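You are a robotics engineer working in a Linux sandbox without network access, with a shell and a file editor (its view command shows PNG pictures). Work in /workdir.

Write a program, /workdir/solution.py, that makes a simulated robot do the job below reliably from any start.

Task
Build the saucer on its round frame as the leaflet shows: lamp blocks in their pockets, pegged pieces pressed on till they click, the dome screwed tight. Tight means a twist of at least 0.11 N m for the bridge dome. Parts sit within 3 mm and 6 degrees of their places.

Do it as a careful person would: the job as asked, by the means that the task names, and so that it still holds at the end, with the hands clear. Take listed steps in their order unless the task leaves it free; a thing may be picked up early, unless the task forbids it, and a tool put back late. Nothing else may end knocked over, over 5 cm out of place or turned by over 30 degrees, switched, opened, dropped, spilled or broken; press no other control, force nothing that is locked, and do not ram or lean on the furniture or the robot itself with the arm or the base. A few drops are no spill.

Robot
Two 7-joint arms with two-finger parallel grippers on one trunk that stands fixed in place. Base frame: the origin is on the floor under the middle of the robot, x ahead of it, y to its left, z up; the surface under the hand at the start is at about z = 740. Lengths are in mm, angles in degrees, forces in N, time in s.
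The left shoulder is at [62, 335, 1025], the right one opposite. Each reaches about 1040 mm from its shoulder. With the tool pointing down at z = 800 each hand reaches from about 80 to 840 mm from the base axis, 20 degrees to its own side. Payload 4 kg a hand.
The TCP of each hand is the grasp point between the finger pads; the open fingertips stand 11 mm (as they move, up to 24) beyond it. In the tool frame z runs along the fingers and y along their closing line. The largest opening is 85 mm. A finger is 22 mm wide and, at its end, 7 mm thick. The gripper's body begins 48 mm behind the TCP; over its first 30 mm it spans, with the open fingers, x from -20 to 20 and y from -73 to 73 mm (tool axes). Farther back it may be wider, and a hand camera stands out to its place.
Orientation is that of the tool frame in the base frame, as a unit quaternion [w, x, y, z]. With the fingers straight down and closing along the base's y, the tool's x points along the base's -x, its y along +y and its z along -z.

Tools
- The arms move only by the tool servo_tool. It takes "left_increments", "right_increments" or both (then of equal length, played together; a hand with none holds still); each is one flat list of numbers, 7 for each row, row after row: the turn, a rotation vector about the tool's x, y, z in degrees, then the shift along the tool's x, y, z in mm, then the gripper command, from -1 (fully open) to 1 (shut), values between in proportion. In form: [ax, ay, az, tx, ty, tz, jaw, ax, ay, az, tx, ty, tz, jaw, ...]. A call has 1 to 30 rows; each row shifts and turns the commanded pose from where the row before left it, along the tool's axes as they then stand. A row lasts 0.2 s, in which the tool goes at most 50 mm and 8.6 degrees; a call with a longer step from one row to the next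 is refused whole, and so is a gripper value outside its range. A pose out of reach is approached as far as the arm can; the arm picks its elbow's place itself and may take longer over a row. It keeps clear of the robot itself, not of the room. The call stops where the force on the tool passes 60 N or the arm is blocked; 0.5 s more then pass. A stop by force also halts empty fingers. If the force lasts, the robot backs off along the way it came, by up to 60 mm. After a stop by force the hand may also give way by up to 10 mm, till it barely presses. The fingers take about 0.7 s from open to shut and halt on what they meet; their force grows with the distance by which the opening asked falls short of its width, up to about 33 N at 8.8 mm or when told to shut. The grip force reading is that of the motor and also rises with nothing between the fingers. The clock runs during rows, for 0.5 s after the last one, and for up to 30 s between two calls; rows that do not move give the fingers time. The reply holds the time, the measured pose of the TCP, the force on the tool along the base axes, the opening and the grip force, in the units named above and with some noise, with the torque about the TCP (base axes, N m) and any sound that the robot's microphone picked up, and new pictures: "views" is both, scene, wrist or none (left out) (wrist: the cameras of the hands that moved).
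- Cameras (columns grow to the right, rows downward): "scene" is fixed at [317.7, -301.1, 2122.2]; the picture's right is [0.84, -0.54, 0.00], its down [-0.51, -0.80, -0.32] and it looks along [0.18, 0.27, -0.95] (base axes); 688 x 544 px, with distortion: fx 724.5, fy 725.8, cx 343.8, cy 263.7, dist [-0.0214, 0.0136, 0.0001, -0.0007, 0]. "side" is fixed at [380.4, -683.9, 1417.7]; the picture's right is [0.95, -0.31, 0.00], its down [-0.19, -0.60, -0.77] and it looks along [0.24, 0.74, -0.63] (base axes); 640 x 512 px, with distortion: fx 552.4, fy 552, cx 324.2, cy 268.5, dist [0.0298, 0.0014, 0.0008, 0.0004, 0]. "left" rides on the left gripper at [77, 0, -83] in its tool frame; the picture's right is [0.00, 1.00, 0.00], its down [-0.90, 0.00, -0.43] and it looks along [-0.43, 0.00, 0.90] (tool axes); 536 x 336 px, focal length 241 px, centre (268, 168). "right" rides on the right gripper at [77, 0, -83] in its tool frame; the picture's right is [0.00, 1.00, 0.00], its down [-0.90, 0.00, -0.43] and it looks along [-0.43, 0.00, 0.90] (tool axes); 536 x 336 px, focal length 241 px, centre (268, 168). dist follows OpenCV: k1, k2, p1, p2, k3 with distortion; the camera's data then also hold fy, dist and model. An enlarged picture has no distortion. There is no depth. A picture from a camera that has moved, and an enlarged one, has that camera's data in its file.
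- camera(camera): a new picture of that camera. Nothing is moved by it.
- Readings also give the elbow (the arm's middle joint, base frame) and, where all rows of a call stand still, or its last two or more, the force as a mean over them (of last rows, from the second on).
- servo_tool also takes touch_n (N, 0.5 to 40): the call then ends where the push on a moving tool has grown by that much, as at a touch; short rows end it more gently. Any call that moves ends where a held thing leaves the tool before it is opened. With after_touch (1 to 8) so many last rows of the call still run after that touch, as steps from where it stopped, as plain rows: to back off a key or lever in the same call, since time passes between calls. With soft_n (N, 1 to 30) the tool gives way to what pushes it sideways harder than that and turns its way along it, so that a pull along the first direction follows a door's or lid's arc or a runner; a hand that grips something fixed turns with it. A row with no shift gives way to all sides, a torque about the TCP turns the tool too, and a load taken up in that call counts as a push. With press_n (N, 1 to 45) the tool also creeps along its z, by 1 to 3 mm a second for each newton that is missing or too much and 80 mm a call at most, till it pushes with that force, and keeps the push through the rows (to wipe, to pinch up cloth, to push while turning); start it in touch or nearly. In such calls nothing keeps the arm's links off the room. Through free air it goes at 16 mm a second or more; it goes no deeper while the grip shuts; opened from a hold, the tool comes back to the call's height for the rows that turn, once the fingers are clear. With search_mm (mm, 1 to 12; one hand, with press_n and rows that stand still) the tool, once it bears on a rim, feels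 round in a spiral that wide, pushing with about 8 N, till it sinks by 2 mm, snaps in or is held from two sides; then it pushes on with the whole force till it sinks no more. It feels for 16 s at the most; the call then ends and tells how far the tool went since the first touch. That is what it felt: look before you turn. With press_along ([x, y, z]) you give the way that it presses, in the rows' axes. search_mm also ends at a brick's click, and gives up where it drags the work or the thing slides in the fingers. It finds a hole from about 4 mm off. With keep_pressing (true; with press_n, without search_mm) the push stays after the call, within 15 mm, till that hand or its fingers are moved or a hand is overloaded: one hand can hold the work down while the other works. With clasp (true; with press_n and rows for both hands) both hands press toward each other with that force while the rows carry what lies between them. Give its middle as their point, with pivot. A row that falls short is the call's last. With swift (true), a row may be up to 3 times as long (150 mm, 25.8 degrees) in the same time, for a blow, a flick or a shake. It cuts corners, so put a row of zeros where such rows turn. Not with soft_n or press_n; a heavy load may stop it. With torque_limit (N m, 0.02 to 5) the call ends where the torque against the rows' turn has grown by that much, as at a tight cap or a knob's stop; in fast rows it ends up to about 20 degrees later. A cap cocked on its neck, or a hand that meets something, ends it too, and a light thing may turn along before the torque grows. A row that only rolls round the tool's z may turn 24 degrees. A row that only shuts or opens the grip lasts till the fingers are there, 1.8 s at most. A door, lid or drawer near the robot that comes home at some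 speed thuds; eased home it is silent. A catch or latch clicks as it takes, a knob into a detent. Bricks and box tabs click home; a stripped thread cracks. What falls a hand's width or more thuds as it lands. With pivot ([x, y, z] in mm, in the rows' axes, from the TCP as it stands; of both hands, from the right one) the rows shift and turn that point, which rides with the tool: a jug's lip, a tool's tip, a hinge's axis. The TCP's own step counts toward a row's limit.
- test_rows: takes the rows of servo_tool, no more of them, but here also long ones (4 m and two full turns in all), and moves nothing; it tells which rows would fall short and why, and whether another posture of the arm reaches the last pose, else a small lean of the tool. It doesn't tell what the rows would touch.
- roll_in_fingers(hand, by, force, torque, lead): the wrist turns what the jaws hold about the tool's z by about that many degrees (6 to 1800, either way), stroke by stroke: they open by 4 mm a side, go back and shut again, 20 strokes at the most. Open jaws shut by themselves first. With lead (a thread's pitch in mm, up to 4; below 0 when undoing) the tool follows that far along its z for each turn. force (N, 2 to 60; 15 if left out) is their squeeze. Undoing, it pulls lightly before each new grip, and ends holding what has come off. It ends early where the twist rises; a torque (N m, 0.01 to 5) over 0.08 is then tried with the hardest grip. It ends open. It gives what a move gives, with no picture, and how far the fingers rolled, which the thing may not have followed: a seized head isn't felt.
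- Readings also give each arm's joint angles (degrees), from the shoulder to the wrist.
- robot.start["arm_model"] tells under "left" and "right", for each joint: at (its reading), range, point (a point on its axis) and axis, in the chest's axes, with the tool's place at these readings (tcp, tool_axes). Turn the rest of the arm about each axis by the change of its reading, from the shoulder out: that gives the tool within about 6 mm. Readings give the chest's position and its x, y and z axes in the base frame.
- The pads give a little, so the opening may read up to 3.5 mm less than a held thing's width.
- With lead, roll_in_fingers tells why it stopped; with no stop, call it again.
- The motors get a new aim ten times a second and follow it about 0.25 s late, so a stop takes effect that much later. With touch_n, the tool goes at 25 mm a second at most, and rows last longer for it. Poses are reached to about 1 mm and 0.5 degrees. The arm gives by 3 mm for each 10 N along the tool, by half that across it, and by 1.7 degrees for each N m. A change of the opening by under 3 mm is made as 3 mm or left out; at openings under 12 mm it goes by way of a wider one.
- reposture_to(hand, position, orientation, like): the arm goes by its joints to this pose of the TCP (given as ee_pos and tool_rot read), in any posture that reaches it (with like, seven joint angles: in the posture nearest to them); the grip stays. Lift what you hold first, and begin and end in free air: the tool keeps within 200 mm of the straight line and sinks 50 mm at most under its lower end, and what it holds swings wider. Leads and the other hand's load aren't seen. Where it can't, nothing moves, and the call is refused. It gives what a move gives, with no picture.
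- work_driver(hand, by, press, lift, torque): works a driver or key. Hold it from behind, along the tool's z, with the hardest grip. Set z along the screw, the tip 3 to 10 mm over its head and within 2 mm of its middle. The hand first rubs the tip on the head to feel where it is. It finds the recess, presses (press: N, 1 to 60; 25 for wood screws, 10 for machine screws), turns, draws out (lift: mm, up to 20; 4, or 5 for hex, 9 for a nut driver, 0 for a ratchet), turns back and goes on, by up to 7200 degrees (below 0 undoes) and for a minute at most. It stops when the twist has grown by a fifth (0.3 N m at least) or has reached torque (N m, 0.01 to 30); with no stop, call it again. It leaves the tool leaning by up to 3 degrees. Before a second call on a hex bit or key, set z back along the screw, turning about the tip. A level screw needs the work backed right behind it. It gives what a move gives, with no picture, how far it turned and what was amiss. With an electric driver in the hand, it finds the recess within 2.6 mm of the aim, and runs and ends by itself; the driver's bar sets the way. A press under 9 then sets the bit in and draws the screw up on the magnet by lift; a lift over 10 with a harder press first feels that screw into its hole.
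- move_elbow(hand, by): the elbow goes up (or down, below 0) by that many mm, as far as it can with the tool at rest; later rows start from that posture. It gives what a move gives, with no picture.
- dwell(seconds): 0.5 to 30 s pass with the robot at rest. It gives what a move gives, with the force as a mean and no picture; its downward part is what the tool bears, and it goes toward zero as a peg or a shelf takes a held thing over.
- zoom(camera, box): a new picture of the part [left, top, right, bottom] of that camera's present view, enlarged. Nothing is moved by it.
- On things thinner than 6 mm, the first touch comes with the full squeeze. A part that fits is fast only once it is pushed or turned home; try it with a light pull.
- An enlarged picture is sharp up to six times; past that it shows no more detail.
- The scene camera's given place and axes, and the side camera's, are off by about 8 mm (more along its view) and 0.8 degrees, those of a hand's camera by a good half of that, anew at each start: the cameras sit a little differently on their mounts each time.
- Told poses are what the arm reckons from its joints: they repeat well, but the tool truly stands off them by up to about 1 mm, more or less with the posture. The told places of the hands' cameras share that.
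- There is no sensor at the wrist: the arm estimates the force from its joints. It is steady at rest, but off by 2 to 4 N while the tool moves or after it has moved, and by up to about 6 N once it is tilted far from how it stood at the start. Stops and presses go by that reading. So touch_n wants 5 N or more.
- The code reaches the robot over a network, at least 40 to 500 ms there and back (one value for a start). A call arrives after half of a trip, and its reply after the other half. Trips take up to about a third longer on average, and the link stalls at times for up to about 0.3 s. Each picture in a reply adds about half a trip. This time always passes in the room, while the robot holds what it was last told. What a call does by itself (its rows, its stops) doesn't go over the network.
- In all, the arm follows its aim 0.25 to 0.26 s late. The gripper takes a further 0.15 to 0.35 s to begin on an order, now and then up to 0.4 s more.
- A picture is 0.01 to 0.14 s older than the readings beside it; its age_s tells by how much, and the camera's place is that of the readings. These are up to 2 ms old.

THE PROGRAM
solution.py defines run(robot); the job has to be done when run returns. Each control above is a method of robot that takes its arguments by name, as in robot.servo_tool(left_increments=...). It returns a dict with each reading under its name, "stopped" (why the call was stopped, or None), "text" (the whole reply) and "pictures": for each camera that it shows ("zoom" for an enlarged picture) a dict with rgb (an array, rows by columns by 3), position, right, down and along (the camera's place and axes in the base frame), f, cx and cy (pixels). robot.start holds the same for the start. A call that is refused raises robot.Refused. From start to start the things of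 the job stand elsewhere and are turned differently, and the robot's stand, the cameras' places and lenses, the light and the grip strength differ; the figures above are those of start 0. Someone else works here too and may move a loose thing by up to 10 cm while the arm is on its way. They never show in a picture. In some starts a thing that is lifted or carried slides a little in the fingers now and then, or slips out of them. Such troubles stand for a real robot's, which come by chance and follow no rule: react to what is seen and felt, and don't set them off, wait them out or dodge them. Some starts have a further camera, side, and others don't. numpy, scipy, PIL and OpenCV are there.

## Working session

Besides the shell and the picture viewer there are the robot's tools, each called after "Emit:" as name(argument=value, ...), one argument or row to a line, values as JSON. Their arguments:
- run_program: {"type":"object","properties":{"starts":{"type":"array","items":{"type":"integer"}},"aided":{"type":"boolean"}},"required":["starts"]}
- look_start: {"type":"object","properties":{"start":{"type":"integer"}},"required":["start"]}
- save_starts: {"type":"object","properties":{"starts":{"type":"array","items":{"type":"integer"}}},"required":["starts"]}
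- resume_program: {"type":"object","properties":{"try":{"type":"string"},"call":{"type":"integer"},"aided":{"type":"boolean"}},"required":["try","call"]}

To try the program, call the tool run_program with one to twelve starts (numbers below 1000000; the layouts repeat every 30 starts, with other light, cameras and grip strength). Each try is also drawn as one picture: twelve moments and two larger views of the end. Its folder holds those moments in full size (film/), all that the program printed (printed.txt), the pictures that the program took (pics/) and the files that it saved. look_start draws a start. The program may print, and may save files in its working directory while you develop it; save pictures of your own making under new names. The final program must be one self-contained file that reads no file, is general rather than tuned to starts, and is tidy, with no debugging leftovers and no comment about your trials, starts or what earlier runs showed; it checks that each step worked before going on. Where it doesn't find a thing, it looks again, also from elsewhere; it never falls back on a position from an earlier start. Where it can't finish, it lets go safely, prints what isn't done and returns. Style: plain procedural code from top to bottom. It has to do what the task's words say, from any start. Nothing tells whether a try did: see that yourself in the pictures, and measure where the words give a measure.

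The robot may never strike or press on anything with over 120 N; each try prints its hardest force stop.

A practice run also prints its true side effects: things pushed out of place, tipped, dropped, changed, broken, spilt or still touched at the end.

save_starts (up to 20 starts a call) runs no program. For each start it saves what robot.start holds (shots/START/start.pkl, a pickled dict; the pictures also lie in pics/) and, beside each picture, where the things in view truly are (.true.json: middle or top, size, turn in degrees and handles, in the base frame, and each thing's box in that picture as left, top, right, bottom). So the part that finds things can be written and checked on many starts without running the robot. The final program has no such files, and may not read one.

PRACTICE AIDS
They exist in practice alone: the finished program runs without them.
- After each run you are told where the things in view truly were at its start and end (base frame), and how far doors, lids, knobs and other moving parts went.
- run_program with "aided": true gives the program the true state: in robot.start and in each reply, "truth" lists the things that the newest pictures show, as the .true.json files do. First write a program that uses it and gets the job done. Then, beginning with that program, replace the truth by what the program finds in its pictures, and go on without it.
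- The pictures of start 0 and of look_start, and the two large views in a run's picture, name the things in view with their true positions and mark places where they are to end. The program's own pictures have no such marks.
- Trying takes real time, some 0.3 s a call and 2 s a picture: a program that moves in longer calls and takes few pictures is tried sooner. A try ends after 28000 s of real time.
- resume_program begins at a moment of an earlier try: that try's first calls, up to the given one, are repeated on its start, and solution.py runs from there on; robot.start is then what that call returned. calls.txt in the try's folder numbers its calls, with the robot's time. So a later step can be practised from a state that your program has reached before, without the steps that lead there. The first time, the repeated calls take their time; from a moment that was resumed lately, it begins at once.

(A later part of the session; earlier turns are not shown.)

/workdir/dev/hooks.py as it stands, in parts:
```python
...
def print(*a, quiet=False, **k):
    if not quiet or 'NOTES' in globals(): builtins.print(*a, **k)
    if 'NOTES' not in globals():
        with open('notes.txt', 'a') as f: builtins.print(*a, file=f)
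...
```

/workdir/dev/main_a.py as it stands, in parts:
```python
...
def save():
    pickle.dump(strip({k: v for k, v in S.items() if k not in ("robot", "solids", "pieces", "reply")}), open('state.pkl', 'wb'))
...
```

View /workdir/v/ends_041_last.png

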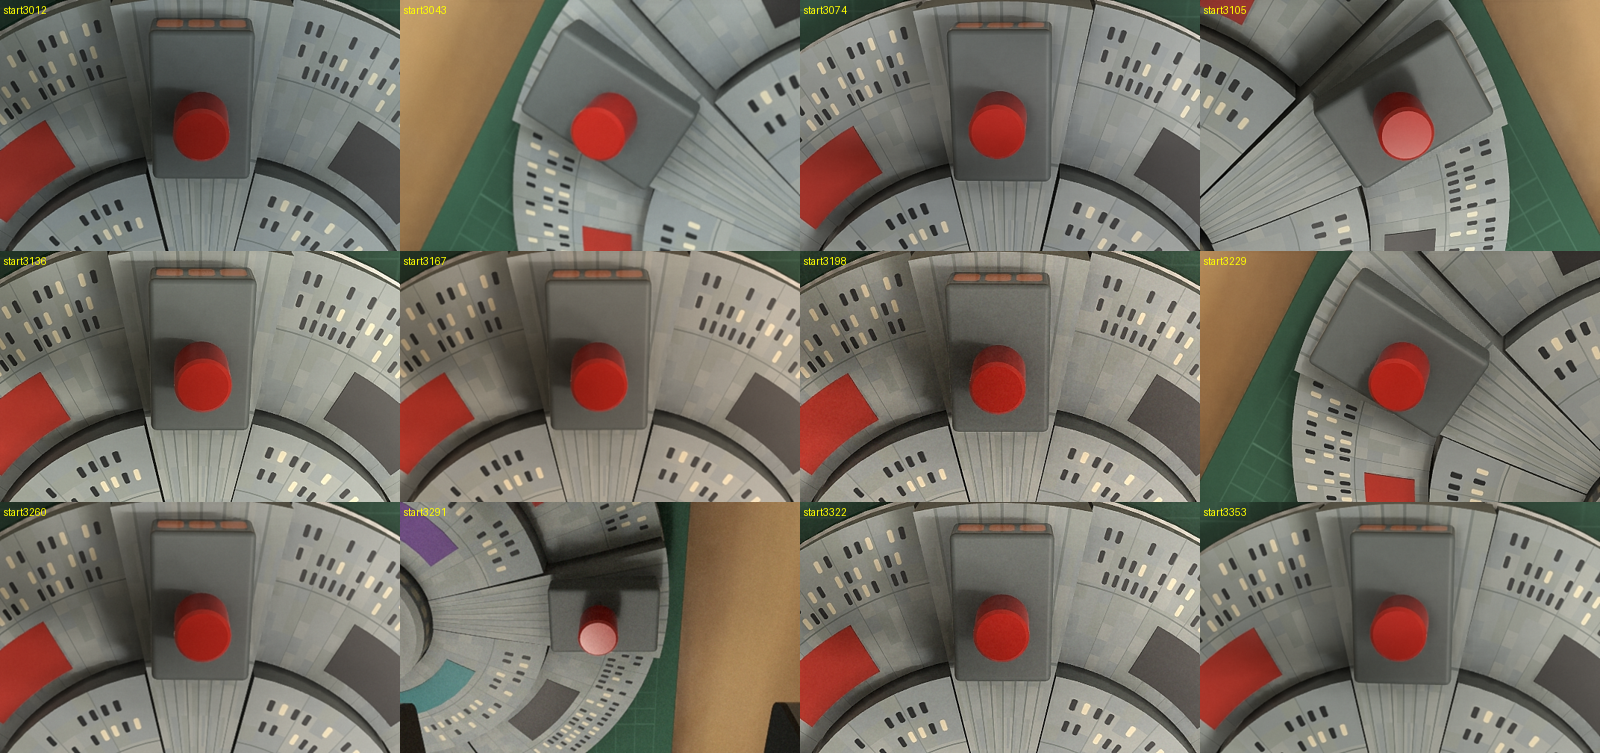

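View /workdir/v/ends_041_dome.png

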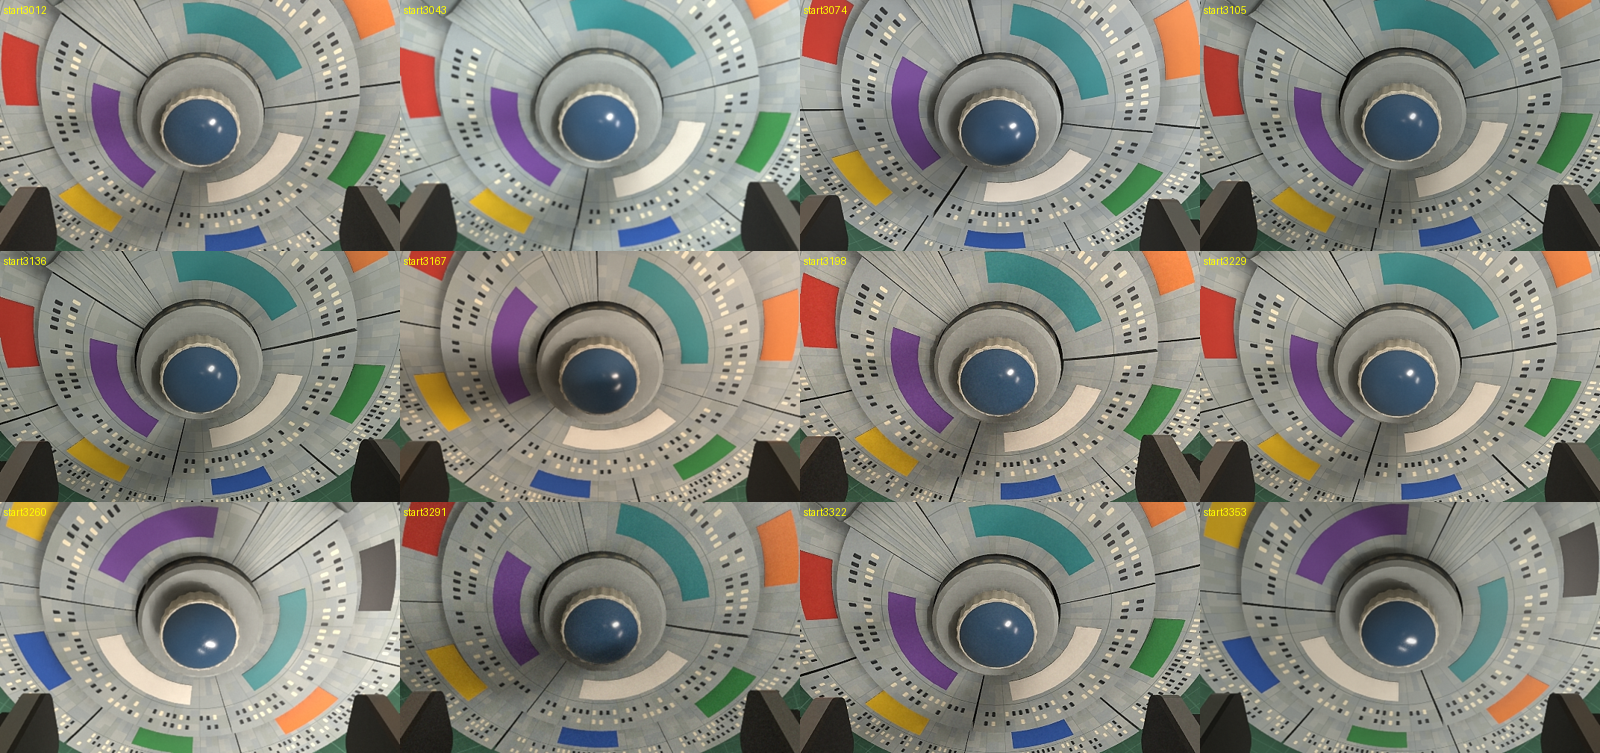

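Emit:
run_program(
  starts=[3384,3415,3446,3477,3508,3539,3570,3601,3632,3663,3694,3725],
)

```text
start 3384: the program ran to its end; ended at 1465 s after 698 calls; force stops 0; side effects: none; picture: runs/042_start3384/film.png
truly, at the start (base frame, mm): window lamp block middle [356.0, 115.0, 756.0], turned 0.0 degrees; window lamp block middle [356.0, 73.0, 756.0], turned 0.0 degrees; window lamp block middle [333.0, 27.0, 756.0], turned -137.0 degrees; window lamp block middle [356.0, -11.0, 756.0], turned 0.0 degrees; window lamp block middle [317.0, -86.0, 744.0], turned -103.0 degrees; window lamp block middle [300.0, -364.0, 746.0], turned -50.0 degrees; bridge tower middle [545.0, -340.0, 768.0], turned -90.0 degrees; red hatch deck panel middle [488.0, 224.0, 757.0], turned -126.0 degrees; yellow hatch deck panel middle [385.0, 363.0, 757.0], turned 178.0 degrees; blue hatch deck panel middle [656.0, 423.0, 753.0], turned -33.0 degrees; green hatch deck panel middle [498.0, 424.0, 757.0], turned -49.0 degrees; orange hatch deck panel middle [688.0, 271.0, 753.0], turned -93.0 degrees; black hatch deck panel middle [352.0, 232.0, 757.0], turned -63.0 degrees; purple band hull piece middle [677.0, -377.0, 761.0], turned 106.0 degrees; white band hull piece middle [357.0, -181.0, 764.0], turned 23.0 degrees; teal band hull piece middle [487.0, -205.0, 764.0], turned -22.0 degrees
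truly, at the end (base frame, mm): window lamp block middle [511.0, 104.0, 759.0], turned 6.0 degrees; window lamp block middle [593.0, 70.0, 759.0], turned -50.0 degrees; window lamp block middle [592.0, -51.0, 759.0], turned -130.0 degrees; window lamp block middle [437.0, 55.0, 759.0], turned 62.0 degrees; window lamp block middle [510.0, -84.0, 759.0], turned 174.0 degrees; window lamp block middle [437.0, -34.0, 759.0], turned -63.0 degrees; bridge tower middle [521.0, 10.0, 776.0], turned -90.0 degrees; red hatch deck panel middle [591.0, 71.0, 766.0], turned -90.0 degrees; yellow hatch deck panel middle [509.0, 98.0, 766.0], turned -90.0 degrees; blue hatch deck panel middle [441.0, 59.0, 765.0], turned -90.0 degrees; green hatch deck panel middle [441.0, -38.0, 766.0], turned -90.0 degrees; orange hatch deck panel middle [509.0, -78.0, 765.0], turned -90.0 degrees; black hatch deck panel middle [591.0, -52.0, 765.0], turned -90.0 degrees; purple band hull piece middle [535.0, 48.0, 772.0], turned -90.0 degrees; white band hull piece middle [476.0, 10.0, 773.0], turned -90.0 degrees; teal band hull piece middle [535.0, -29.0, 772.0], turned -90.0 degrees
orange panel: it slipped out of the fingers
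dome: the frame is no longer where it was
The saucer is built.

start 3415: the program ran to its end; ended at 1528 s after 699 calls; force stops 0; side effects: none; picture: runs/042_start3415/film.png
truly, at the start (base frame, mm): window lamp block middle [361.0, 95.0, 744.0], turned -172.0 degrees; window lamp block middle [416.0, -82.0, 756.0], turned 122.0 degrees; window lamp block middle [369.0, -311.0, 744.0], turned 93.0 degrees; window lamp block middle [366.0, -236.0, 746.0], turned 57.0 degrees; window lamp block middle [370.0, -188.0, 752.0], turned 14.0 degrees; window lamp block middle [393.0, -118.0, 756.0], turned -15.0 degrees; bridge tower middle [582.0, -378.0, 768.0], turned -2.0 degrees; red hatch deck panel middle [538.0, 174.0, 757.0], turned -126.0 degrees; yellow hatch deck panel middle [393.0, 296.0, 757.0], turned -72.0 degrees; blue hatch deck panel middle [700.0, 302.0, 757.0], turned -165.0 degrees; green hatch deck panel middle [553.0, 339.0, 757.0], turned 31.0 degrees; orange hatch deck panel middle [707.0, 157.0, 756.0], turned 106.0 degrees; black hatch deck panel middle [440.0, 170.0, 757.0], turned -53.0 degrees; purple band hull piece middle [749.0, -416.0, 759.0], turned 113.0 degrees; white band hull piece middle [440.0, -254.0, 764.0], turned 87.0 degrees; teal band hull piece middle [537.0, -255.0, 764.0], turned -22.0 degrees
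truly, at the end (base frame, mm): window lamp block middle [560.0, -133.0, 759.0], turned 174.0 degrees; window lamp block middle [487.0, 5.0, 759.0], turned -118.0 degrees; window lamp block middle [487.0, -84.0, 759.0], turned -62.0 degrees; window lamp block middle [643.0, 20.0, 759.0], turned -50.0 degrees; window lamp block middle [643.0, -100.0, 759.0], turned -130.0 degrees; window lamp block middle [561.0, 54.0, 759.0], turned 6.0 degrees; bridge tower middle [571.0, -40.0, 776.0], turned 28.0 degrees; red hatch deck panel middle [641.0, 22.0, 765.0], turned -90.0 degrees; yellow hatch deck panel middle [560.0, 48.0, 765.0], turned -90.0 degrees; blue hatch deck panel middle [491.0, 9.0, 765.0], turned -90.0 degrees; green hatch deck panel middle [492.0, -89.0, 765.0], turned -90.0 degrees; orange hatch deck panel middle [560.0, -128.0, 766.0], turned -90.0 degrees; black hatch deck panel middle [641.0, -101.0, 766.0], turned -90.0 degrees; purple band hull piece middle [585.0, -1.0, 772.0], turned -90.0 degrees; white band hull piece middle [527.0, -40.0, 772.0], turned -90.0 degrees; teal band hull piece middle [585.0, -78.0, 772.0], turned -90.0 degrees
lamp: the hand did not get there
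the hand did not get there
lamp: the hand did not get there
The saucer is built.

start 3446: the program ran to its end; ended at 1743 s after 679 calls; force stops 0; side effects: none; picture: runs/042_start3446/film.png
truly, at the start (base frame, mm): window lamp block middle [315.0, 44.0, 756.0], turned 176.0 degrees; window lamp block middle [306.0, 123.0, 756.0], turned 0.0 degrees; window lamp block middle [306.0, 81.0, 756.0], turned 0.0 degrees; window lamp block middle [268.0, 51.0, 752.0], turned -36.0 degrees; window lamp block middle [323.0, 159.0, 756.0], turned 22.0 degrees; window lamp block middle [259.0, 122.0, 744.0], turned 58.0 degrees; bridge tower middle [413.0, -282.0, 768.0], turned 48.0 degrees; red hatch deck panel middle [438.0, 274.0, 757.0], turned -126.0 degrees; yellow hatch deck panel middle [328.0, 489.0, 756.0], turned 176.0 degrees; blue hatch deck panel middle [584.0, 416.0, 757.0], turned 4.0 degrees; green hatch deck panel middle [428.0, 417.0, 757.0], turned 171.0 degrees; orange hatch deck panel middle [602.0, 236.0, 757.0], turned 100.0 degrees; black hatch deck panel middle [294.0, 277.0, 757.0], turned -129.0 degrees; purple band hull piece middle [592.0, -149.0, 764.0], turned -1.0 degrees; white band hull piece middle [289.0, -135.0, 764.0], turned 62.0 degrees; teal band hull piece middle [394.0, -129.0, 764.0], turned 172.0 degrees
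truly, at the end (base frame, mm): window lamp block middle [461.0, 154.0, 759.0], turned -174.0 degrees; window lamp block middle [543.0, 120.0, 759.0], turned -50.0 degrees; window lamp block middle [387.0, 105.0, 759.0], turned 62.0 degrees; window lamp block middle [460.0, -34.0, 759.0], turned -6.0 degrees; window lamp block middle [542.0, -1.0, 759.0], turned 50.0 degrees; window lamp block middle [387.0, 16.0, 759.0], turned -62.0 degrees; bridge tower middle [471.0, 60.0, 776.0], turned 48.0 degrees; red hatch deck panel middle [541.0, 122.0, 765.0], turned -90.0 degrees; yellow hatch deck panel middle [460.0, 148.0, 766.0], turned -90.0 degrees; blue hatch deck panel middle [391.0, 108.0, 766.0], turned -90.0 degrees; green hatch deck panel middle [391.0, 11.0, 765.0], turned -90.0 degrees; orange hatch deck panel middle [459.0, -28.0, 765.0], turned -90.0 degrees; black hatch deck panel middle [541.0, -2.0, 765.0], turned -90.0 degrees; purple band hull piece middle [485.0, 98.0, 772.0], turned -90.0 degrees; white band hull piece middle [426.0, 60.0, 773.0], turned -90.0 degrees; teal band hull piece middle [485.0, 22.0, 772.0], turned -90.0 degrees
board: it is no longer where it was
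red panel: it does not lie right in the fingers
The saucer is built.

start 3477: the program ran to its end; ended at 1604 s after 697 calls; force stops 0; side effects: none; picture: runs/042_start3477/film.png
truly, at the start (base frame, mm): window lamp block middle [304.0, 2.0, 756.0], turned 88.0 degrees; window lamp block middle [271.0, 48.0, 746.0], turned 91.0 degrees; window lamp block middle [322.0, 80.0, 756.0], turned -56.0 degrees; window lamp block middle [280.0, -176.0, 756.0], turned 151.0 degrees; window lamp block middle [300.0, -31.0, 756.0], turned 162.0 degrees; window lamp block middle [469.0, -143.0, 756.0], turned 156.0 degrees; bridge tower middle [495.0, -340.0, 768.0], turned -90.0 degrees; red hatch deck panel middle [438.0, 224.0, 757.0], turned -126.0 degrees; yellow hatch deck panel middle [336.0, 359.0, 757.0], turned 81.0 degrees; blue hatch deck panel middle [626.0, 375.0, 754.0], turned 15.0 degrees; green hatch deck panel middle [472.0, 446.0, 755.0], turned 111.0 degrees; orange hatch deck panel middle [531.0, 220.0, 757.0], turned 8.0 degrees; black hatch deck panel middle [340.0, 220.0, 757.0], turned -53.0 degrees; purple band hull piece middle [584.0, -220.0, 764.0], turned 60.0 degrees; white band hull piece middle [339.0, -205.0, 764.0], turned 87.0 degrees; teal band hull piece middle [451.0, -228.0, 764.0], turned 145.0 degrees
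truly, at the end (base frame, mm): window lamp block middle [387.0, 54.0, 759.0], turned 62.0 degrees; window lamp block middle [543.0, -50.0, 759.0], turned -130.0 degrees; window lamp block middle [460.0, -84.0, 759.0], turned -6.0 degrees; window lamp block middle [542.0, 70.0, 759.0], turned 130.0 degrees; window lamp block middle [461.0, 103.0, 759.0], turned -173.0 degrees; window lamp block middle [387.0, -35.0, 759.0], turned 118.0 degrees; bridge tower middle [471.0, 10.0, 776.0], turned -90.0 degrees; red hatch deck panel middle [541.0, 72.0, 766.0], turned -90.0 degrees; yellow hatch deck panel middle [459.0, 98.0, 766.0], turned -90.0 degrees; blue hatch deck panel middle [391.0, 58.0, 766.0], turned -90.0 degrees; green hatch deck panel middle [391.0, -39.0, 765.0], turned -90.0 degrees; orange hatch deck panel middle [460.0, -78.0, 765.0], turned -90.0 degrees; black hatch deck panel middle [541.0, -52.0, 765.0], turned -90.0 degrees; purple band hull piece middle [485.0, 48.0, 772.0], turned -90.0 degrees; white band hull piece middle [427.0, 10.0, 772.0], turned -90.0 degrees; teal band hull piece middle [485.0, -29.0, 772.0], turned -90.0 degrees
teal hull: the fingers met something
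teal hull: the fingers met something
teal hull: the fingers missed it
The saucer is built.

start 3508: the program ran to its end; ended at 1611 s after 685 calls; force stops 0; side effects: none; picture: runs/042_start3508/film.png
truly, at the start (base frame, mm): window lamp block middle [368.0, 320.0, 756.0], turned 51.0 degrees; window lamp block middle [359.0, 39.0, 756.0], turned 62.0 degrees; window lamp block middle [341.0, -24.0, 756.0], turned -85.0 degrees; window lamp block middle [357.0, -57.0, 756.0], turned 0.0 degrees; window lamp block middle [323.0, -63.0, 746.0], turned -91.0 degrees; window lamp block middle [317.0, -286.0, 744.0], turned -66.0 degrees; bridge tower middle [545.0, -340.0, 768.0], turned -90.0 degrees; red hatch deck panel middle [467.0, 198.0, 757.0], turned 84.0 degrees; yellow hatch deck panel middle [345.0, 434.0, 755.0], turned 139.0 degrees; blue hatch deck panel middle [663.0, 368.0, 754.0], turned 121.0 degrees; green hatch deck panel middle [486.0, 368.0, 757.0], turned 64.0 degrees; orange hatch deck panel middle [631.0, 205.0, 757.0], turned 50.0 degrees; black hatch deck panel middle [339.0, 191.0, 757.0], turned -170.0 degrees; purple band hull piece middle [578.0, -236.0, 764.0], turned -27.0 degrees; white band hull piece middle [368.0, -190.0, 764.0], turned -76.0 degrees; teal band hull piece middle [461.0, -206.0, 764.0], turned 179.0 degrees
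truly, at the end (base frame, mm): window lamp block middle [510.0, 104.0, 759.0], turned 4.0 degrees; window lamp block middle [590.0, 69.0, 759.0], turned -53.0 degrees; window lamp block middle [587.0, -52.0, 759.0], turned 48.0 degrees; window lamp block middle [435.0, 57.0, 759.0], turned 60.0 degrees; window lamp block middle [504.0, -82.0, 759.0], turned -7.0 degrees; window lamp block middle [432.0, -31.0, 759.0], turned 116.0 degrees; bridge tower middle [517.0, 12.0, 776.0], turned -62.0 degrees; red hatch deck panel middle [589.0, 70.0, 765.0], turned -92.0 degrees; yellow hatch deck panel middle [508.0, 99.0, 766.0], turned -92.0 degrees; blue hatch deck panel middle [439.0, 62.0, 766.0], turned -92.0 degrees; green hatch deck panel middle [436.0, -35.0, 766.0], turned -92.0 degrees; orange hatch deck panel middle [503.0, -77.0, 766.0], turned -92.0 degrees; black hatch deck panel middle [585.0, -53.0, 765.0], turned -92.0 degrees; purple band hull piece middle [533.0, 49.0, 772.0], turned -92.0 degrees; white band hull piece middle [473.0, 12.0, 772.0], turned -92.0 degrees; teal band hull piece middle [530.0, -28.0, 772.0], turned -92.0 degrees
green panel: it does not lie right in the fingers
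The saucer is built.

start 3539: the program ran to its end; ended at 1414 s after 657 calls; force stops 0; side effects: none; picture: runs/042_start3539/film.png
truly, at the start (base frame, mm): window lamp block middle [466.0, 279.0, 744.0], turned 113.0 degrees; window lamp block middle [514.0, 11.0, 756.0], turned -174.0 degrees; window lamp block middle [466.0, -156.0, 746.0], turned -71.0 degrees; window lamp block middle [463.0, 73.0, 752.0], turned -111.0 degrees; window lamp block middle [506.0, -103.0, 756.0], turned 0.0 degrees; window lamp block middle [480.0, -253.0, 756.0], turned -43.0 degrees; bridge tower middle [695.0, -390.0, 768.0], turned -90.0 degrees; red hatch deck panel middle [638.0, 174.0, 757.0], turned -126.0 degrees; yellow hatch deck panel middle [476.0, 378.0, 754.0], turned 178.0 degrees; blue hatch deck panel middle [792.0, 306.0, 757.0], turned 51.0 degrees; green hatch deck panel middle [636.0, 318.0, 757.0], turned 64.0 degrees; orange hatch deck panel middle [731.0, 170.0, 757.0], turned 8.0 degrees; black hatch deck panel middle [503.0, 184.0, 757.0], turned -109.0 degrees; purple band hull piece middle [766.0, -250.0, 764.0], turned 114.0 degrees; white band hull piece middle [539.0, -255.0, 764.0], turned 87.0 degrees; teal band hull piece middle [637.0, -255.0, 764.0], turned -22.0 degrees
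truly, at the end (base frame, mm): window lamp block middle [660.0, -134.0, 759.0], turned -6.0 degrees; window lamp block middle [743.0, 20.0, 759.0], turned 129.0 degrees; window lamp block middle [742.0, -101.0, 759.0], turned 50.0 degrees; window lamp block middle [587.0, -85.0, 759.0], turned -62.0 degrees; window lamp block middle [588.0, 4.0, 759.0], turned 62.0 degrees; window lamp block middle [660.0, 54.0, 759.0], turned 6.0 degrees; bridge tower middle [670.0, -40.0, 776.0], turned -90.0 degrees; red hatch deck panel middle [741.0, 21.0, 765.0], turned -90.0 degrees; yellow hatch deck panel middle [660.0, 48.0, 766.0], turned -90.0 degrees; blue hatch deck panel middle [591.0, 8.0, 766.0], turned -90.0 degrees; green hatch deck panel middle [591.0, -89.0, 765.0], turned -90.0 degrees; orange hatch deck panel middle [659.0, -128.0, 766.0], turned -90.0 degrees; black hatch deck panel middle [741.0, -102.0, 766.0], turned -90.0 degrees; purple band hull piece middle [685.0, -2.0, 772.0], turned -90.0 degrees; white band hull piece middle [627.0, -40.0, 772.0], turned -90.0 degrees; teal band hull piece middle [685.0, -79.0, 772.0], turned -90.0 degrees
The saucer is built.

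start 3570: the program ran to its end; ended at 1614 s after 745 calls; force stops 0; side effects: none; picture: runs/042_start3570/film.png
truly, at the start (base frame, mm): window lamp block middle [469.0, 439.0, 744.0], turned 80.0 degrees; window lamp block middle [466.0, -70.0, 744.0], turned 56.0 degrees; window lamp block middle [459.0, 154.0, 744.0], turned 37.0 degrees; window lamp block middle [498.0, 73.0, 756.0], turned -155.0 degrees; window lamp block middle [483.0, -9.0, 756.0], turned -59.0 degrees; window lamp block middle [517.0, 159.0, 756.0], turned -134.0 degrees; bridge tower middle [688.0, -330.0, 768.0], turned 158.0 degrees; red hatch deck panel middle [638.0, 274.0, 757.0], turned -126.0 degrees; yellow hatch deck panel middle [535.0, 413.0, 757.0], turned 178.0 degrees; blue hatch deck panel middle [790.0, 459.0, 757.0], turned 88.0 degrees; green hatch deck panel middle [642.0, 480.0, 757.0], turned 106.0 degrees; orange hatch deck panel middle [731.0, 271.0, 757.0], turned 8.0 degrees; black hatch deck panel middle [501.0, 271.0, 757.0], turned 73.0 degrees; purple band hull piece middle [774.0, -177.0, 764.0], turned 90.0 degrees; white band hull piece middle [540.0, -154.0, 764.0], turned 87.0 degrees; teal band hull piece middle [637.0, -155.0, 764.0], turned -22.0 degrees
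truly, at the end (base frame, mm): window lamp block middle [743.0, 0.0, 759.0], turned -130.0 degrees; window lamp block middle [587.0, 15.0, 759.0], turned -62.0 degrees; window lamp block middle [660.0, -34.0, 759.0], turned 174.0 degrees; window lamp block middle [660.0, 153.0, 759.0], turned -174.0 degrees; window lamp block middle [743.0, 121.0, 759.0], turned -50.0 degrees; window lamp block middle [587.0, 104.0, 759.0], turned -118.0 degrees; bridge tower middle [670.0, 60.0, 776.0], turned -172.0 degrees; red hatch deck panel middle [741.0, 122.0, 765.0], turned -90.0 degrees; yellow hatch deck panel middle [660.0, 148.0, 765.0], turned -90.0 degrees; blue hatch deck panel middle [591.0, 108.0, 765.0], turned -90.0 degrees; green hatch deck panel middle [592.0, 11.0, 766.0], turned -90.0 degrees; orange hatch deck panel middle [660.0, -28.0, 765.0], turned -90.0 degrees; black hatch deck panel middle [741.0, -2.0, 765.0], turned -90.0 degrees; purple band hull piece middle [685.0, 98.0, 772.0], turned -90.0 degrees; white band hull piece middle [627.0, 60.0, 772.0], turned -90.0 degrees; teal band hull piece middle [685.0, 22.0, 772.0], turned -90.0 degrees
lamp: it is no longer where it was
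white hull: it does not lie right in the fingers
purple hull: it slipped out of the fingers
The saucer is built.

start 3601: the program ran to its end; ended at 1499 s after 696 calls; force stops 0; side effects: none; picture: runs/042_start3601/film.png
truly, at the start (base frame, mm): window lamp block middle [420.0, 138.0, 752.0], turned -177.0 degrees; window lamp block middle [439.0, 187.0, 756.0], turned 100.0 degrees; window lamp block middle [485.0, 191.0, 756.0], turned 90.0 degrees; window lamp block middle [456.0, -11.0, 756.0], turned 0.0 degrees; window lamp block middle [416.0, -56.0, 744.0], turned -114.0 degrees; window lamp block middle [456.0, -95.0, 756.0], turned 0.0 degrees; bridge tower middle [652.0, -387.0, 768.0], turned -95.0 degrees; red hatch deck panel middle [588.0, 224.0, 757.0], turned -126.0 degrees; yellow hatch deck panel middle [460.0, 424.0, 757.0], turned -39.0 degrees; blue hatch deck panel middle [722.0, 362.0, 757.0], turned 147.0 degrees; green hatch deck panel middle [586.0, 368.0, 757.0], turned 64.0 degrees; orange hatch deck panel middle [744.0, 207.0, 757.0], turned -26.0 degrees; black hatch deck panel middle [455.0, 263.0, 757.0], turned -176.0 degrees; purple band hull piece middle [761.0, -237.0, 762.0], turned -37.0 degrees; white band hull piece middle [451.0, -188.0, 764.0], turned -133.0 degrees; teal band hull piece middle [624.0, -243.0, 764.0], turned 131.0 degrees
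truly, at the end (base frame, mm): window lamp block middle [609.0, -83.0, 759.0], turned 175.0 degrees; window lamp block middle [534.0, 54.0, 759.0], turned -117.0 degrees; window lamp block middle [690.0, 72.0, 759.0], turned 131.0 degrees; window lamp block middle [691.0, -49.0, 759.0], turned 51.0 degrees; window lamp block middle [535.0, -34.0, 759.0], turned 119.0 degrees; window lamp block middle [607.0, 105.0, 759.0], turned 7.0 degrees; bridge tower middle [618.0, 11.0, 776.0], turned -93.0 degrees; red hatch deck panel middle [688.0, 73.0, 765.0], turned -89.0 degrees; yellow hatch deck panel middle [606.0, 99.0, 765.0], turned -89.0 degrees; blue hatch deck panel middle [539.0, 59.0, 765.0], turned -89.0 degrees; green hatch deck panel middle [540.0, -39.0, 765.0], turned -89.0 degrees; orange hatch deck panel middle [608.0, -77.0, 766.0], turned -89.0 degrees; black hatch deck panel middle [689.0, -50.0, 765.0], turned -89.0 degrees; purple band hull piece middle [632.0, 50.0, 772.0], turned -89.0 degrees; white band hull piece middle [574.0, 10.0, 773.0], turned -89.0 degrees; teal band hull piece middle [633.0, -27.0, 772.0], turned -89.0 degrees
green panel: it is no longer where it was
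green panel: it can't be made out in the fingers
white hull: it does not lie right in the fingers
The saucer is built.

start 3632: the program ran to its end; ended at 1625 s after 743 calls; force stops 0; side effects: none; picture: runs/042_start3632/film.png
truly, at the start (base frame, mm): window lamp block middle [397.0, 69.0, 756.0], turned -179.0 degrees; window lamp block middle [369.0, -33.0, 746.0], turned -88.0 degrees; window lamp block middle [361.0, -159.0, 752.0], turned 18.0 degrees; window lamp block middle [367.0, -216.0, 744.0], turned -76.0 degrees; window lamp block middle [382.0, -105.0, 756.0], turned 43.0 degrees; window lamp block middle [360.0, 111.0, 752.0], turned -137.0 degrees; bridge tower middle [445.0, -381.0, 764.0], turned 99.0 degrees; red hatch deck panel middle [538.0, 274.0, 757.0], turned -126.0 degrees; yellow hatch deck panel middle [435.0, 413.0, 757.0], turned 178.0 degrees; blue hatch deck panel middle [703.0, 459.0, 756.0], turned -97.0 degrees; green hatch deck panel middle [553.0, 431.0, 757.0], turned 104.0 degrees; orange hatch deck panel middle [631.0, 270.0, 757.0], turned 8.0 degrees; black hatch deck panel middle [440.0, 270.0, 757.0], turned -53.0 degrees; purple band hull piece middle [669.0, -169.0, 764.0], turned -103.0 degrees; white band hull piece middle [439.0, -155.0, 764.0], turned 87.0 degrees; teal band hull piece middle [537.0, -155.0, 764.0], turned -22.0 degrees
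truly, at the end (base frame, mm): window lamp block middle [561.0, 153.0, 759.0], turned -175.0 degrees; window lamp block middle [643.0, 121.0, 759.0], turned -50.0 degrees; window lamp block middle [487.0, 16.0, 759.0], turned 118.0 degrees; window lamp block middle [643.0, 0.0, 759.0], turned 50.0 degrees; window lamp block middle [487.0, 105.0, 759.0], turned 62.0 degrees; window lamp block middle [560.0, -33.0, 759.0], turned -6.0 degrees; bridge tower middle [571.0, 61.0, 776.0], turned -179.0 degrees; red hatch deck panel middle [641.0, 122.0, 765.0], turned -90.0 degrees; yellow hatch deck panel middle [560.0, 148.0, 766.0], turned -90.0 degrees; blue hatch deck panel middle [492.0, 109.0, 765.0], turned -90.0 degrees; green hatch deck panel middle [492.0, 12.0, 765.0], turned -90.0 degrees; orange hatch deck panel middle [560.0, -28.0, 766.0], turned -90.0 degrees; black hatch deck panel middle [641.0, -2.0, 765.0], turned -90.0 degrees; purple band hull piece middle [586.0, 98.0, 772.0], turned -90.0 degrees; white band hull piece middle [527.0, 60.0, 773.0], turned -90.0 degrees; teal band hull piece middle [585.0, 22.0, 772.0], turned -90.0 degrees
lamp: it does not sit right
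lamp: the hand did not get there
tower: it slipped out of the fingers
The saucer is built.

start 3663: the program ran to its end; ended at 1526 s after 687 calls; force stops 0; side effects: none; picture: runs/042_start3663/film.png
truly, at the start (base frame, mm): window lamp block middle [261.0, -1.0, 744.0], turned 89.0 degrees; window lamp block middle [261.0, -134.0, 744.0], turned -76.0 degrees; window lamp block middle [303.0, -86.0, 756.0], turned 129.0 degrees; window lamp block middle [267.0, 64.0, 746.0], turned 88.0 degrees; window lamp block middle [284.0, -377.0, 756.0], turned 169.0 degrees; window lamp block middle [311.0, -44.0, 756.0], turned 97.0 degrees; bridge tower middle [482.0, -428.0, 768.0], turned 15.0 degrees; red hatch deck panel middle [438.0, 174.0, 757.0], turned -126.0 degrees; yellow hatch deck panel middle [301.0, 326.0, 757.0], turned 111.0 degrees; blue hatch deck panel middle [573.0, 284.0, 757.0], turned -164.0 degrees; green hatch deck panel middle [436.0, 318.0, 757.0], turned 64.0 degrees; orange hatch deck panel middle [586.0, 162.0, 757.0], turned 126.0 degrees; black hatch deck panel middle [293.0, 188.0, 757.0], turned 119.0 degrees; purple band hull piece middle [588.0, -235.0, 764.0], turned -130.0 degrees; white band hull piece middle [285.0, -232.0, 764.0], turned 139.0 degrees; teal band hull piece middle [437.0, -255.0, 764.0], turned -22.0 degrees
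truly, at the end (base frame, mm): window lamp block middle [461.0, -133.0, 759.0], turned 174.0 degrees; window lamp block middle [388.0, -84.0, 759.0], turned -62.0 degrees; window lamp block middle [387.0, 5.0, 759.0], turned -118.0 degrees; window lamp block middle [543.0, -100.0, 759.0], turned 50.0 degrees; window lamp block middle [460.0, 54.0, 759.0], turned -174.0 degrees; window lamp block middle [542.0, 21.0, 759.0], turned 130.0 degrees; bridge tower middle [470.0, -39.0, 776.0], turned 15.0 degrees; red hatch deck panel middle [541.0, 22.0, 766.0], turned -90.0 degrees; yellow hatch deck panel middle [460.0, 49.0, 766.0], turned -90.0 degrees; blue hatch deck panel middle [392.0, 9.0, 765.0], turned -90.0 degrees; green hatch deck panel middle [392.0, -88.0, 765.0], turned -90.0 degrees; orange hatch deck panel middle [460.0, -128.0, 765.0], turned -90.0 degrees; black hatch deck panel middle [541.0, -101.0, 766.0], turned -90.0 degrees; purple band hull piece middle [485.0, -1.0, 772.0], turned -90.0 degrees; white band hull piece middle [427.0, -40.0, 772.0], turned -90.0 degrees; teal band hull piece middle [485.0, -78.0, 772.0], turned -90.0 degrees
lamp: the hand did not get there
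white hull: it does not lie right in the fingers
The saucer is built.

start 3694: the program ran to its end; ended at 1423 s after 641 calls; force stops 0; side effects: none; picture: runs/042_start3694/film.png
truly, at the start (base frame, mm): window lamp block middle [455.0, 89.0, 756.0], turned -89.0 degrees; window lamp block middle [419.0, -57.0, 744.0], turned 104.0 degrees; window lamp block middle [456.0, 31.0, 756.0], turned 0.0 degrees; window lamp block middle [457.0, -101.0, 756.0], turned -89.0 degrees; window lamp block middle [508.0, -221.0, 756.0], turned 47.0 degrees; window lamp block middle [488.0, -161.0, 756.0], turned 55.0 degrees; bridge tower middle [657.0, -400.0, 768.0], turned -127.0 degrees; red hatch deck panel middle [588.0, 224.0, 757.0], turned -126.0 degrees; yellow hatch deck panel middle [485.0, 363.0, 757.0], turned 178.0 degrees; blue hatch deck panel middle [684.0, 356.0, 757.0], turned 115.0 degrees; green hatch deck panel middle [586.0, 368.0, 757.0], turned 64.0 degrees; orange hatch deck panel middle [734.0, 187.0, 757.0], turned -94.0 degrees; black hatch deck panel middle [490.0, 220.0, 757.0], turned -53.0 degrees; purple band hull piece middle [710.0, -215.0, 764.0], turned -101.0 degrees; white band hull piece middle [416.0, -208.0, 761.0], turned -82.0 degrees; teal band hull piece middle [587.0, -205.0, 764.0], turned -22.0 degrees
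truly, at the end (base frame, mm): window lamp block middle [692.0, 71.0, 759.0], turned -50.0 degrees; window lamp block middle [537.0, -34.0, 759.0], turned 118.0 degrees; window lamp block middle [692.0, -51.0, 759.0], turned 50.0 degrees; window lamp block middle [537.0, 55.0, 759.0], turned 62.0 degrees; window lamp block middle [610.0, 104.0, 759.0], turned 6.0 degrees; window lamp block middle [611.0, -84.0, 759.0], turned -6.0 degrees; bridge tower middle [620.0, 10.0, 776.0], turned -127.0 degrees; red hatch deck panel middle [691.0, 72.0, 766.0], turned -90.0 degrees; yellow hatch deck panel middle [609.0, 98.0, 766.0], turned -90.0 degrees; blue hatch deck panel middle [541.0, 59.0, 766.0], turned -90.0 degrees; green hatch deck panel middle [541.0, -39.0, 766.0], turned -90.0 degrees; orange hatch deck panel middle [610.0, -78.0, 765.0], turned -90.0 degrees; black hatch deck panel middle [691.0, -52.0, 765.0], turned -90.0 degrees; purple band hull piece middle [635.0, 49.0, 772.0], turned -90.0 degrees; white band hull piece middle [577.0, 10.0, 772.0], turned -90.0 degrees; teal band hull piece middle [635.0, -28.0, 772.0], turned -90.0 degrees
white hull: it does not lie right in the fingers
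beacon: the hand did not get there
The saucer is built.

start 3725: the program ran to its end; ended at 1554 s after 671 calls; force stops 0; side effects: none; picture: runs/042_start3725/film.png
truly, at the start (base frame, mm): window lamp block middle [391.0, -42.0, 756.0], turned 8.0 degrees; window lamp block middle [371.0, -101.0, 753.0], turned -23.0 degrees; window lamp block middle [364.0, 70.0, 744.0], turned -18.0 degrees; window lamp block middle [412.0, 128.0, 756.0], turned 63.0 degrees; window lamp block middle [406.0, -3.0, 756.0], turned 0.0 degrees; window lamp block middle [366.0, 4.0, 744.0], turned 85.0 degrees; bridge tower middle [425.0, -320.0, 768.0], turned -179.0 degrees; red hatch deck panel middle [538.0, 274.0, 757.0], turned -126.0 degrees; yellow hatch deck panel middle [435.0, 413.0, 757.0], turned 178.0 degrees; blue hatch deck panel middle [665.0, 418.0, 757.0], turned -39.0 degrees; green hatch deck panel middle [536.0, 418.0, 757.0], turned 64.0 degrees; orange hatch deck panel middle [688.0, 285.0, 757.0], turned -65.0 degrees; black hatch deck panel middle [440.0, 270.0, 757.0], turned -53.0 degrees; purple band hull piece middle [676.0, -140.0, 764.0], turned 119.0 degrees; white band hull piece middle [440.0, -154.0, 764.0], turned 87.0 degrees; teal band hull piece middle [537.0, -155.0, 764.0], turned -22.0 degrees
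truly, at the end (base frame, mm): window lamp block middle [487.0, 16.0, 759.0], turned -62.0 degrees; window lamp block middle [643.0, 121.0, 759.0], turned -50.0 degrees; window lamp block middle [561.0, -34.0, 759.0], turned 174.0 degrees; window lamp block middle [561.0, 154.0, 759.0], turned 6.0 degrees; window lamp block middle [487.0, 105.0, 759.0], turned 62.0 degrees; window lamp block middle [643.0, 0.0, 759.0], turned 50.0 degrees; bridge tower middle [571.0, 60.0, 776.0], turned -178.0 degrees; red hatch deck panel middle [641.0, 122.0, 766.0], turned -90.0 degrees; yellow hatch deck panel middle [560.0, 149.0, 765.0], turned -90.0 degrees; blue hatch deck panel middle [491.0, 109.0, 765.0], turned -90.0 degrees; green hatch deck panel middle [492.0, 12.0, 765.0], turned -90.0 degrees; orange hatch deck panel middle [560.0, -28.0, 765.0], turned -90.0 degrees; black hatch deck panel middle [641.0, -1.0, 765.0], turned -90.0 degrees; purple band hull piece middle [585.0, 99.0, 772.0], turned -90.0 degrees; white band hull piece middle [527.0, 60.0, 773.0], turned -90.0 degrees; teal band hull piece middle [586.0, 22.0, 772.0], turned -90.0 degrees
lamp: it is no longer where it was
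The saucer is built.
```

```bash
cd /workdir && python3 dev/ends.py 042; md5sum solution.py runs/04[12]_start*/solution.py | cut -c1-32 | sort | uniq -c
```

```text
runs/042_start3384 rolls [32.0, 33.0, 23.0, 32.0, 27.0, 12.0]
runs/042_start3415 rolls [32.0, 33.0, 23.0, 32.0, 28.0, 13.0]
runs/042_start3446 rolls [32.0, 33.0, 23.0, 33.0, 28.0, 13.0]
runs/042_start3477 rolls [23.0, 33.0, 23.0, 33.0, 28.0, 12.0]
runs/042_start3508 rolls [32.0, 23.0, 32.0, 33.0, 28.0, 13.0]
runs/042_start3539 rolls [32.0, 23.0, 33.0, 33.0, 28.0, 12.0]
runs/042_start3570 rolls [32.0, 23.0, 32.0, 32.0, 28.0, 12.0]
runs/042_start3601 rolls [32.0, 33.0, 32.0, 23.0, 27.0, 12.0]
runs/042_start3632 rolls [22.0, 33.0, 33.0, 23.0, 27.0, 12.0]
runs/042_start3663 rolls [32.0, 33.0, 23.0, 32.0, 27.0, 12.0]
runs/042_start3694 rolls [32.0, 33.0, 33.0, 22.0, 27.0, 12.0]
runs/042_start3725 rolls [32.0, 34.0, 23.0, 32.0, 27.0, 13.0]
     25 248f2242acc365b70b9166fc38c9bb1f
```

View /workdir/v/ends_042_last.png

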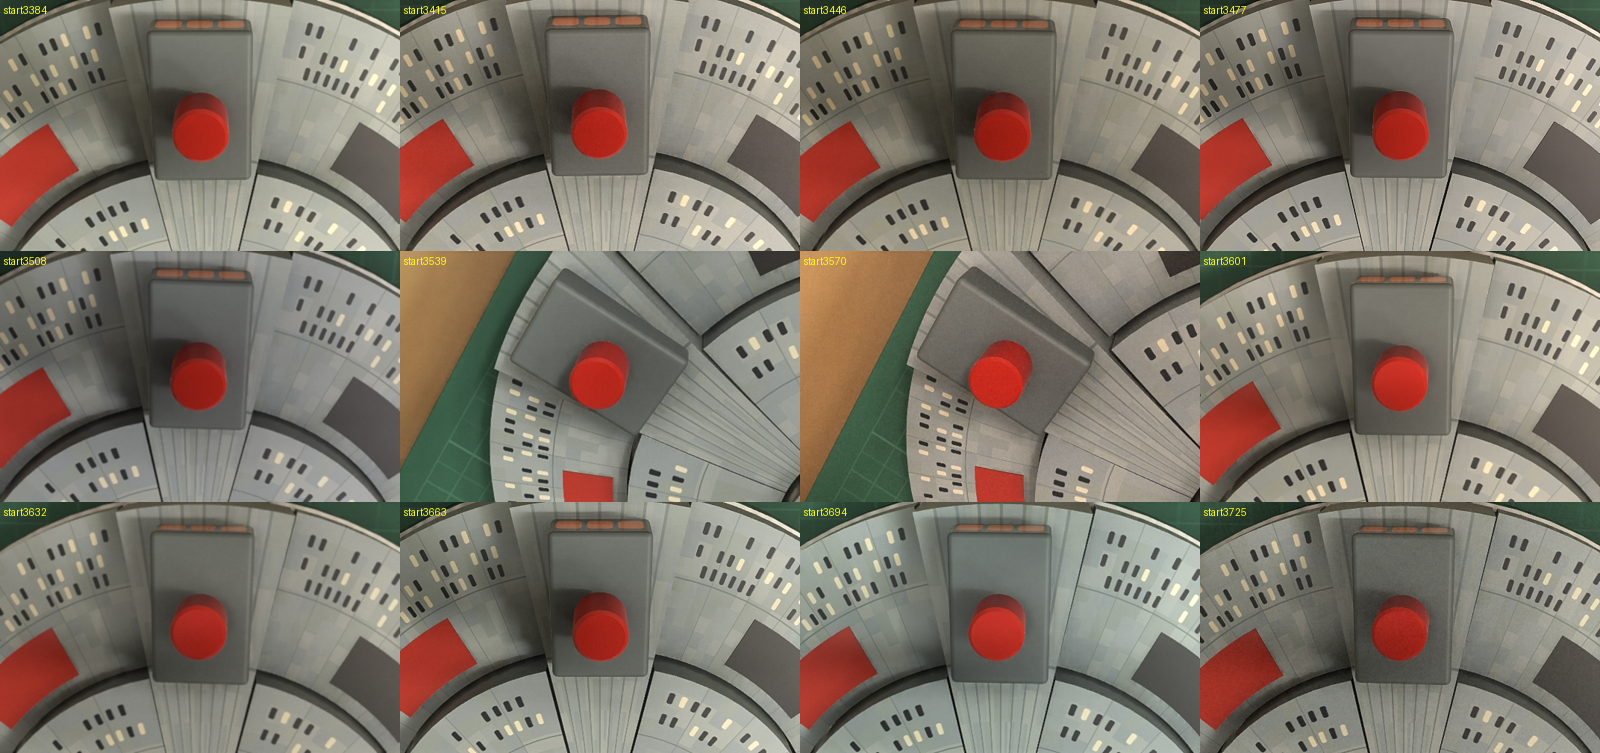

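View /workdir/v/ends_042_dome.png

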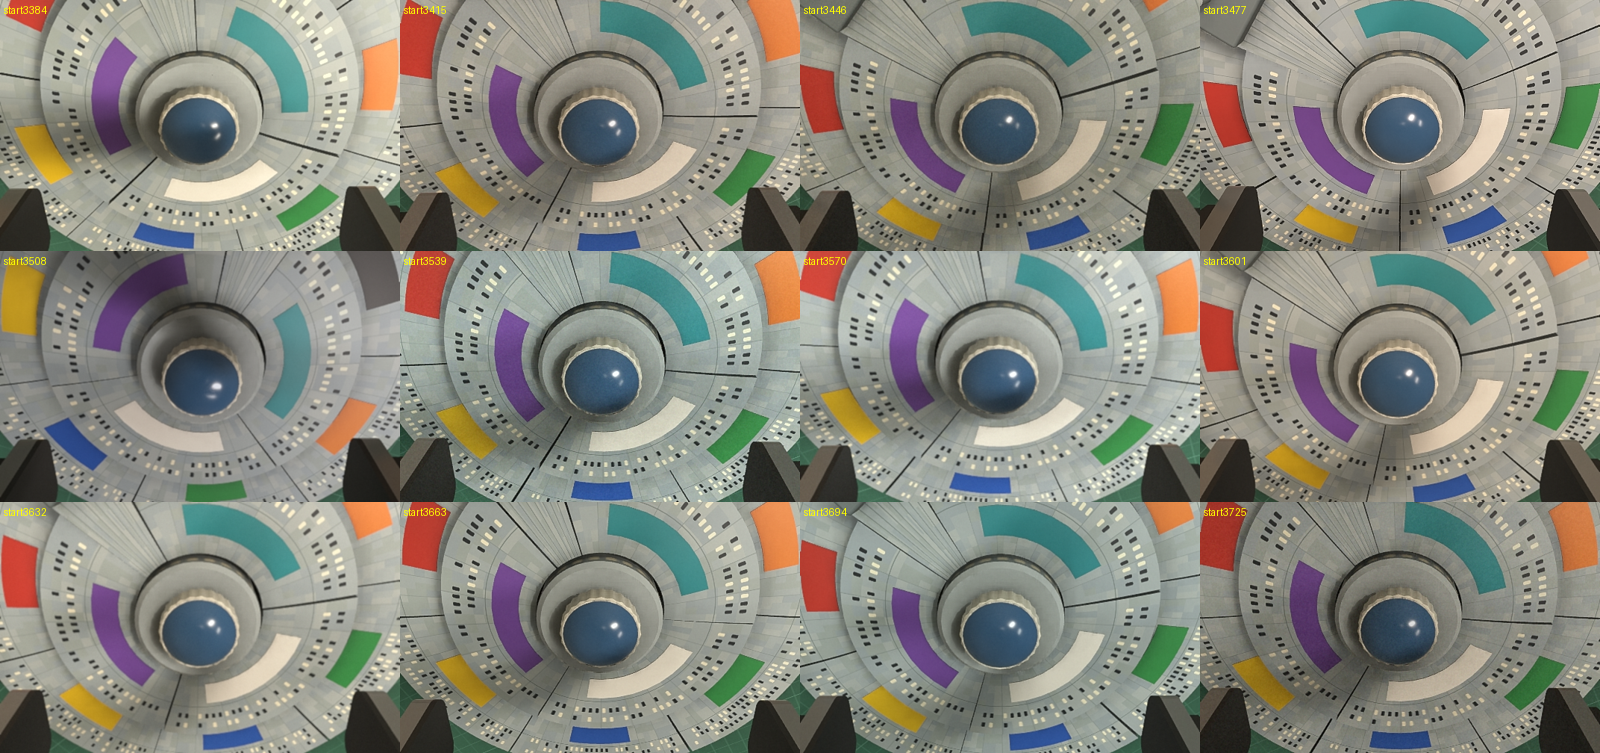

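```bash
cd /workdir && cat > dev/sheet.py <<'EOF'
import sys, glob, os
from PIL import Image, ImageDraw
d, t0, t1 = sys.argv[1], float(sys.argv[2]), float(sys.argv[3])
calls = [l.split() for l in open(d + '/calls.txt')]
z = [c for c in calls if c[3] == 'zoom']
pics = sorted(glob.glob(d + '/pics/*zoom.png'), key=lambda p: int(os.path.basename(p).split('_')[0]))
sel = [(c, p) for c, p in zip(z, pics) if t0 <= float(c[1]) <= t1]
W, H = 268, 168
out = Image.new('RGB', (6 * W, ((len(sel) + 5) // 6) * H))
for i, (c, p) in enumerate(sel):
    im = Image.open(p).convert('RGB').resize((W, H)); ImageDraw.Draw(im).text((4, 4), f'{c[0]} {c[1]}s', fill='yellow')
    out.paste(im, (i % 6 * W, i // 6 * H))
out.save(sys.argv[4]); print(len(z), len(pics), len(sel))
EOF
python3 dev/sheet.py runs/042_start3477 960 1130 v/s3477.png; python3 dev/sheet.py runs/042_start3384 1060 1260 v/s3384.png; grep -m1 roll_in runs/042_start3384/calls.txt runs/042_start3477/calls.txt
```

```text
224 224 31
235 235 24
runs/042_start3384/calls.txt:620 1215.4 s roll_in_fingers
runs/042_start3477/calls.txt:657 1404.5 s roll_in_fingers
```

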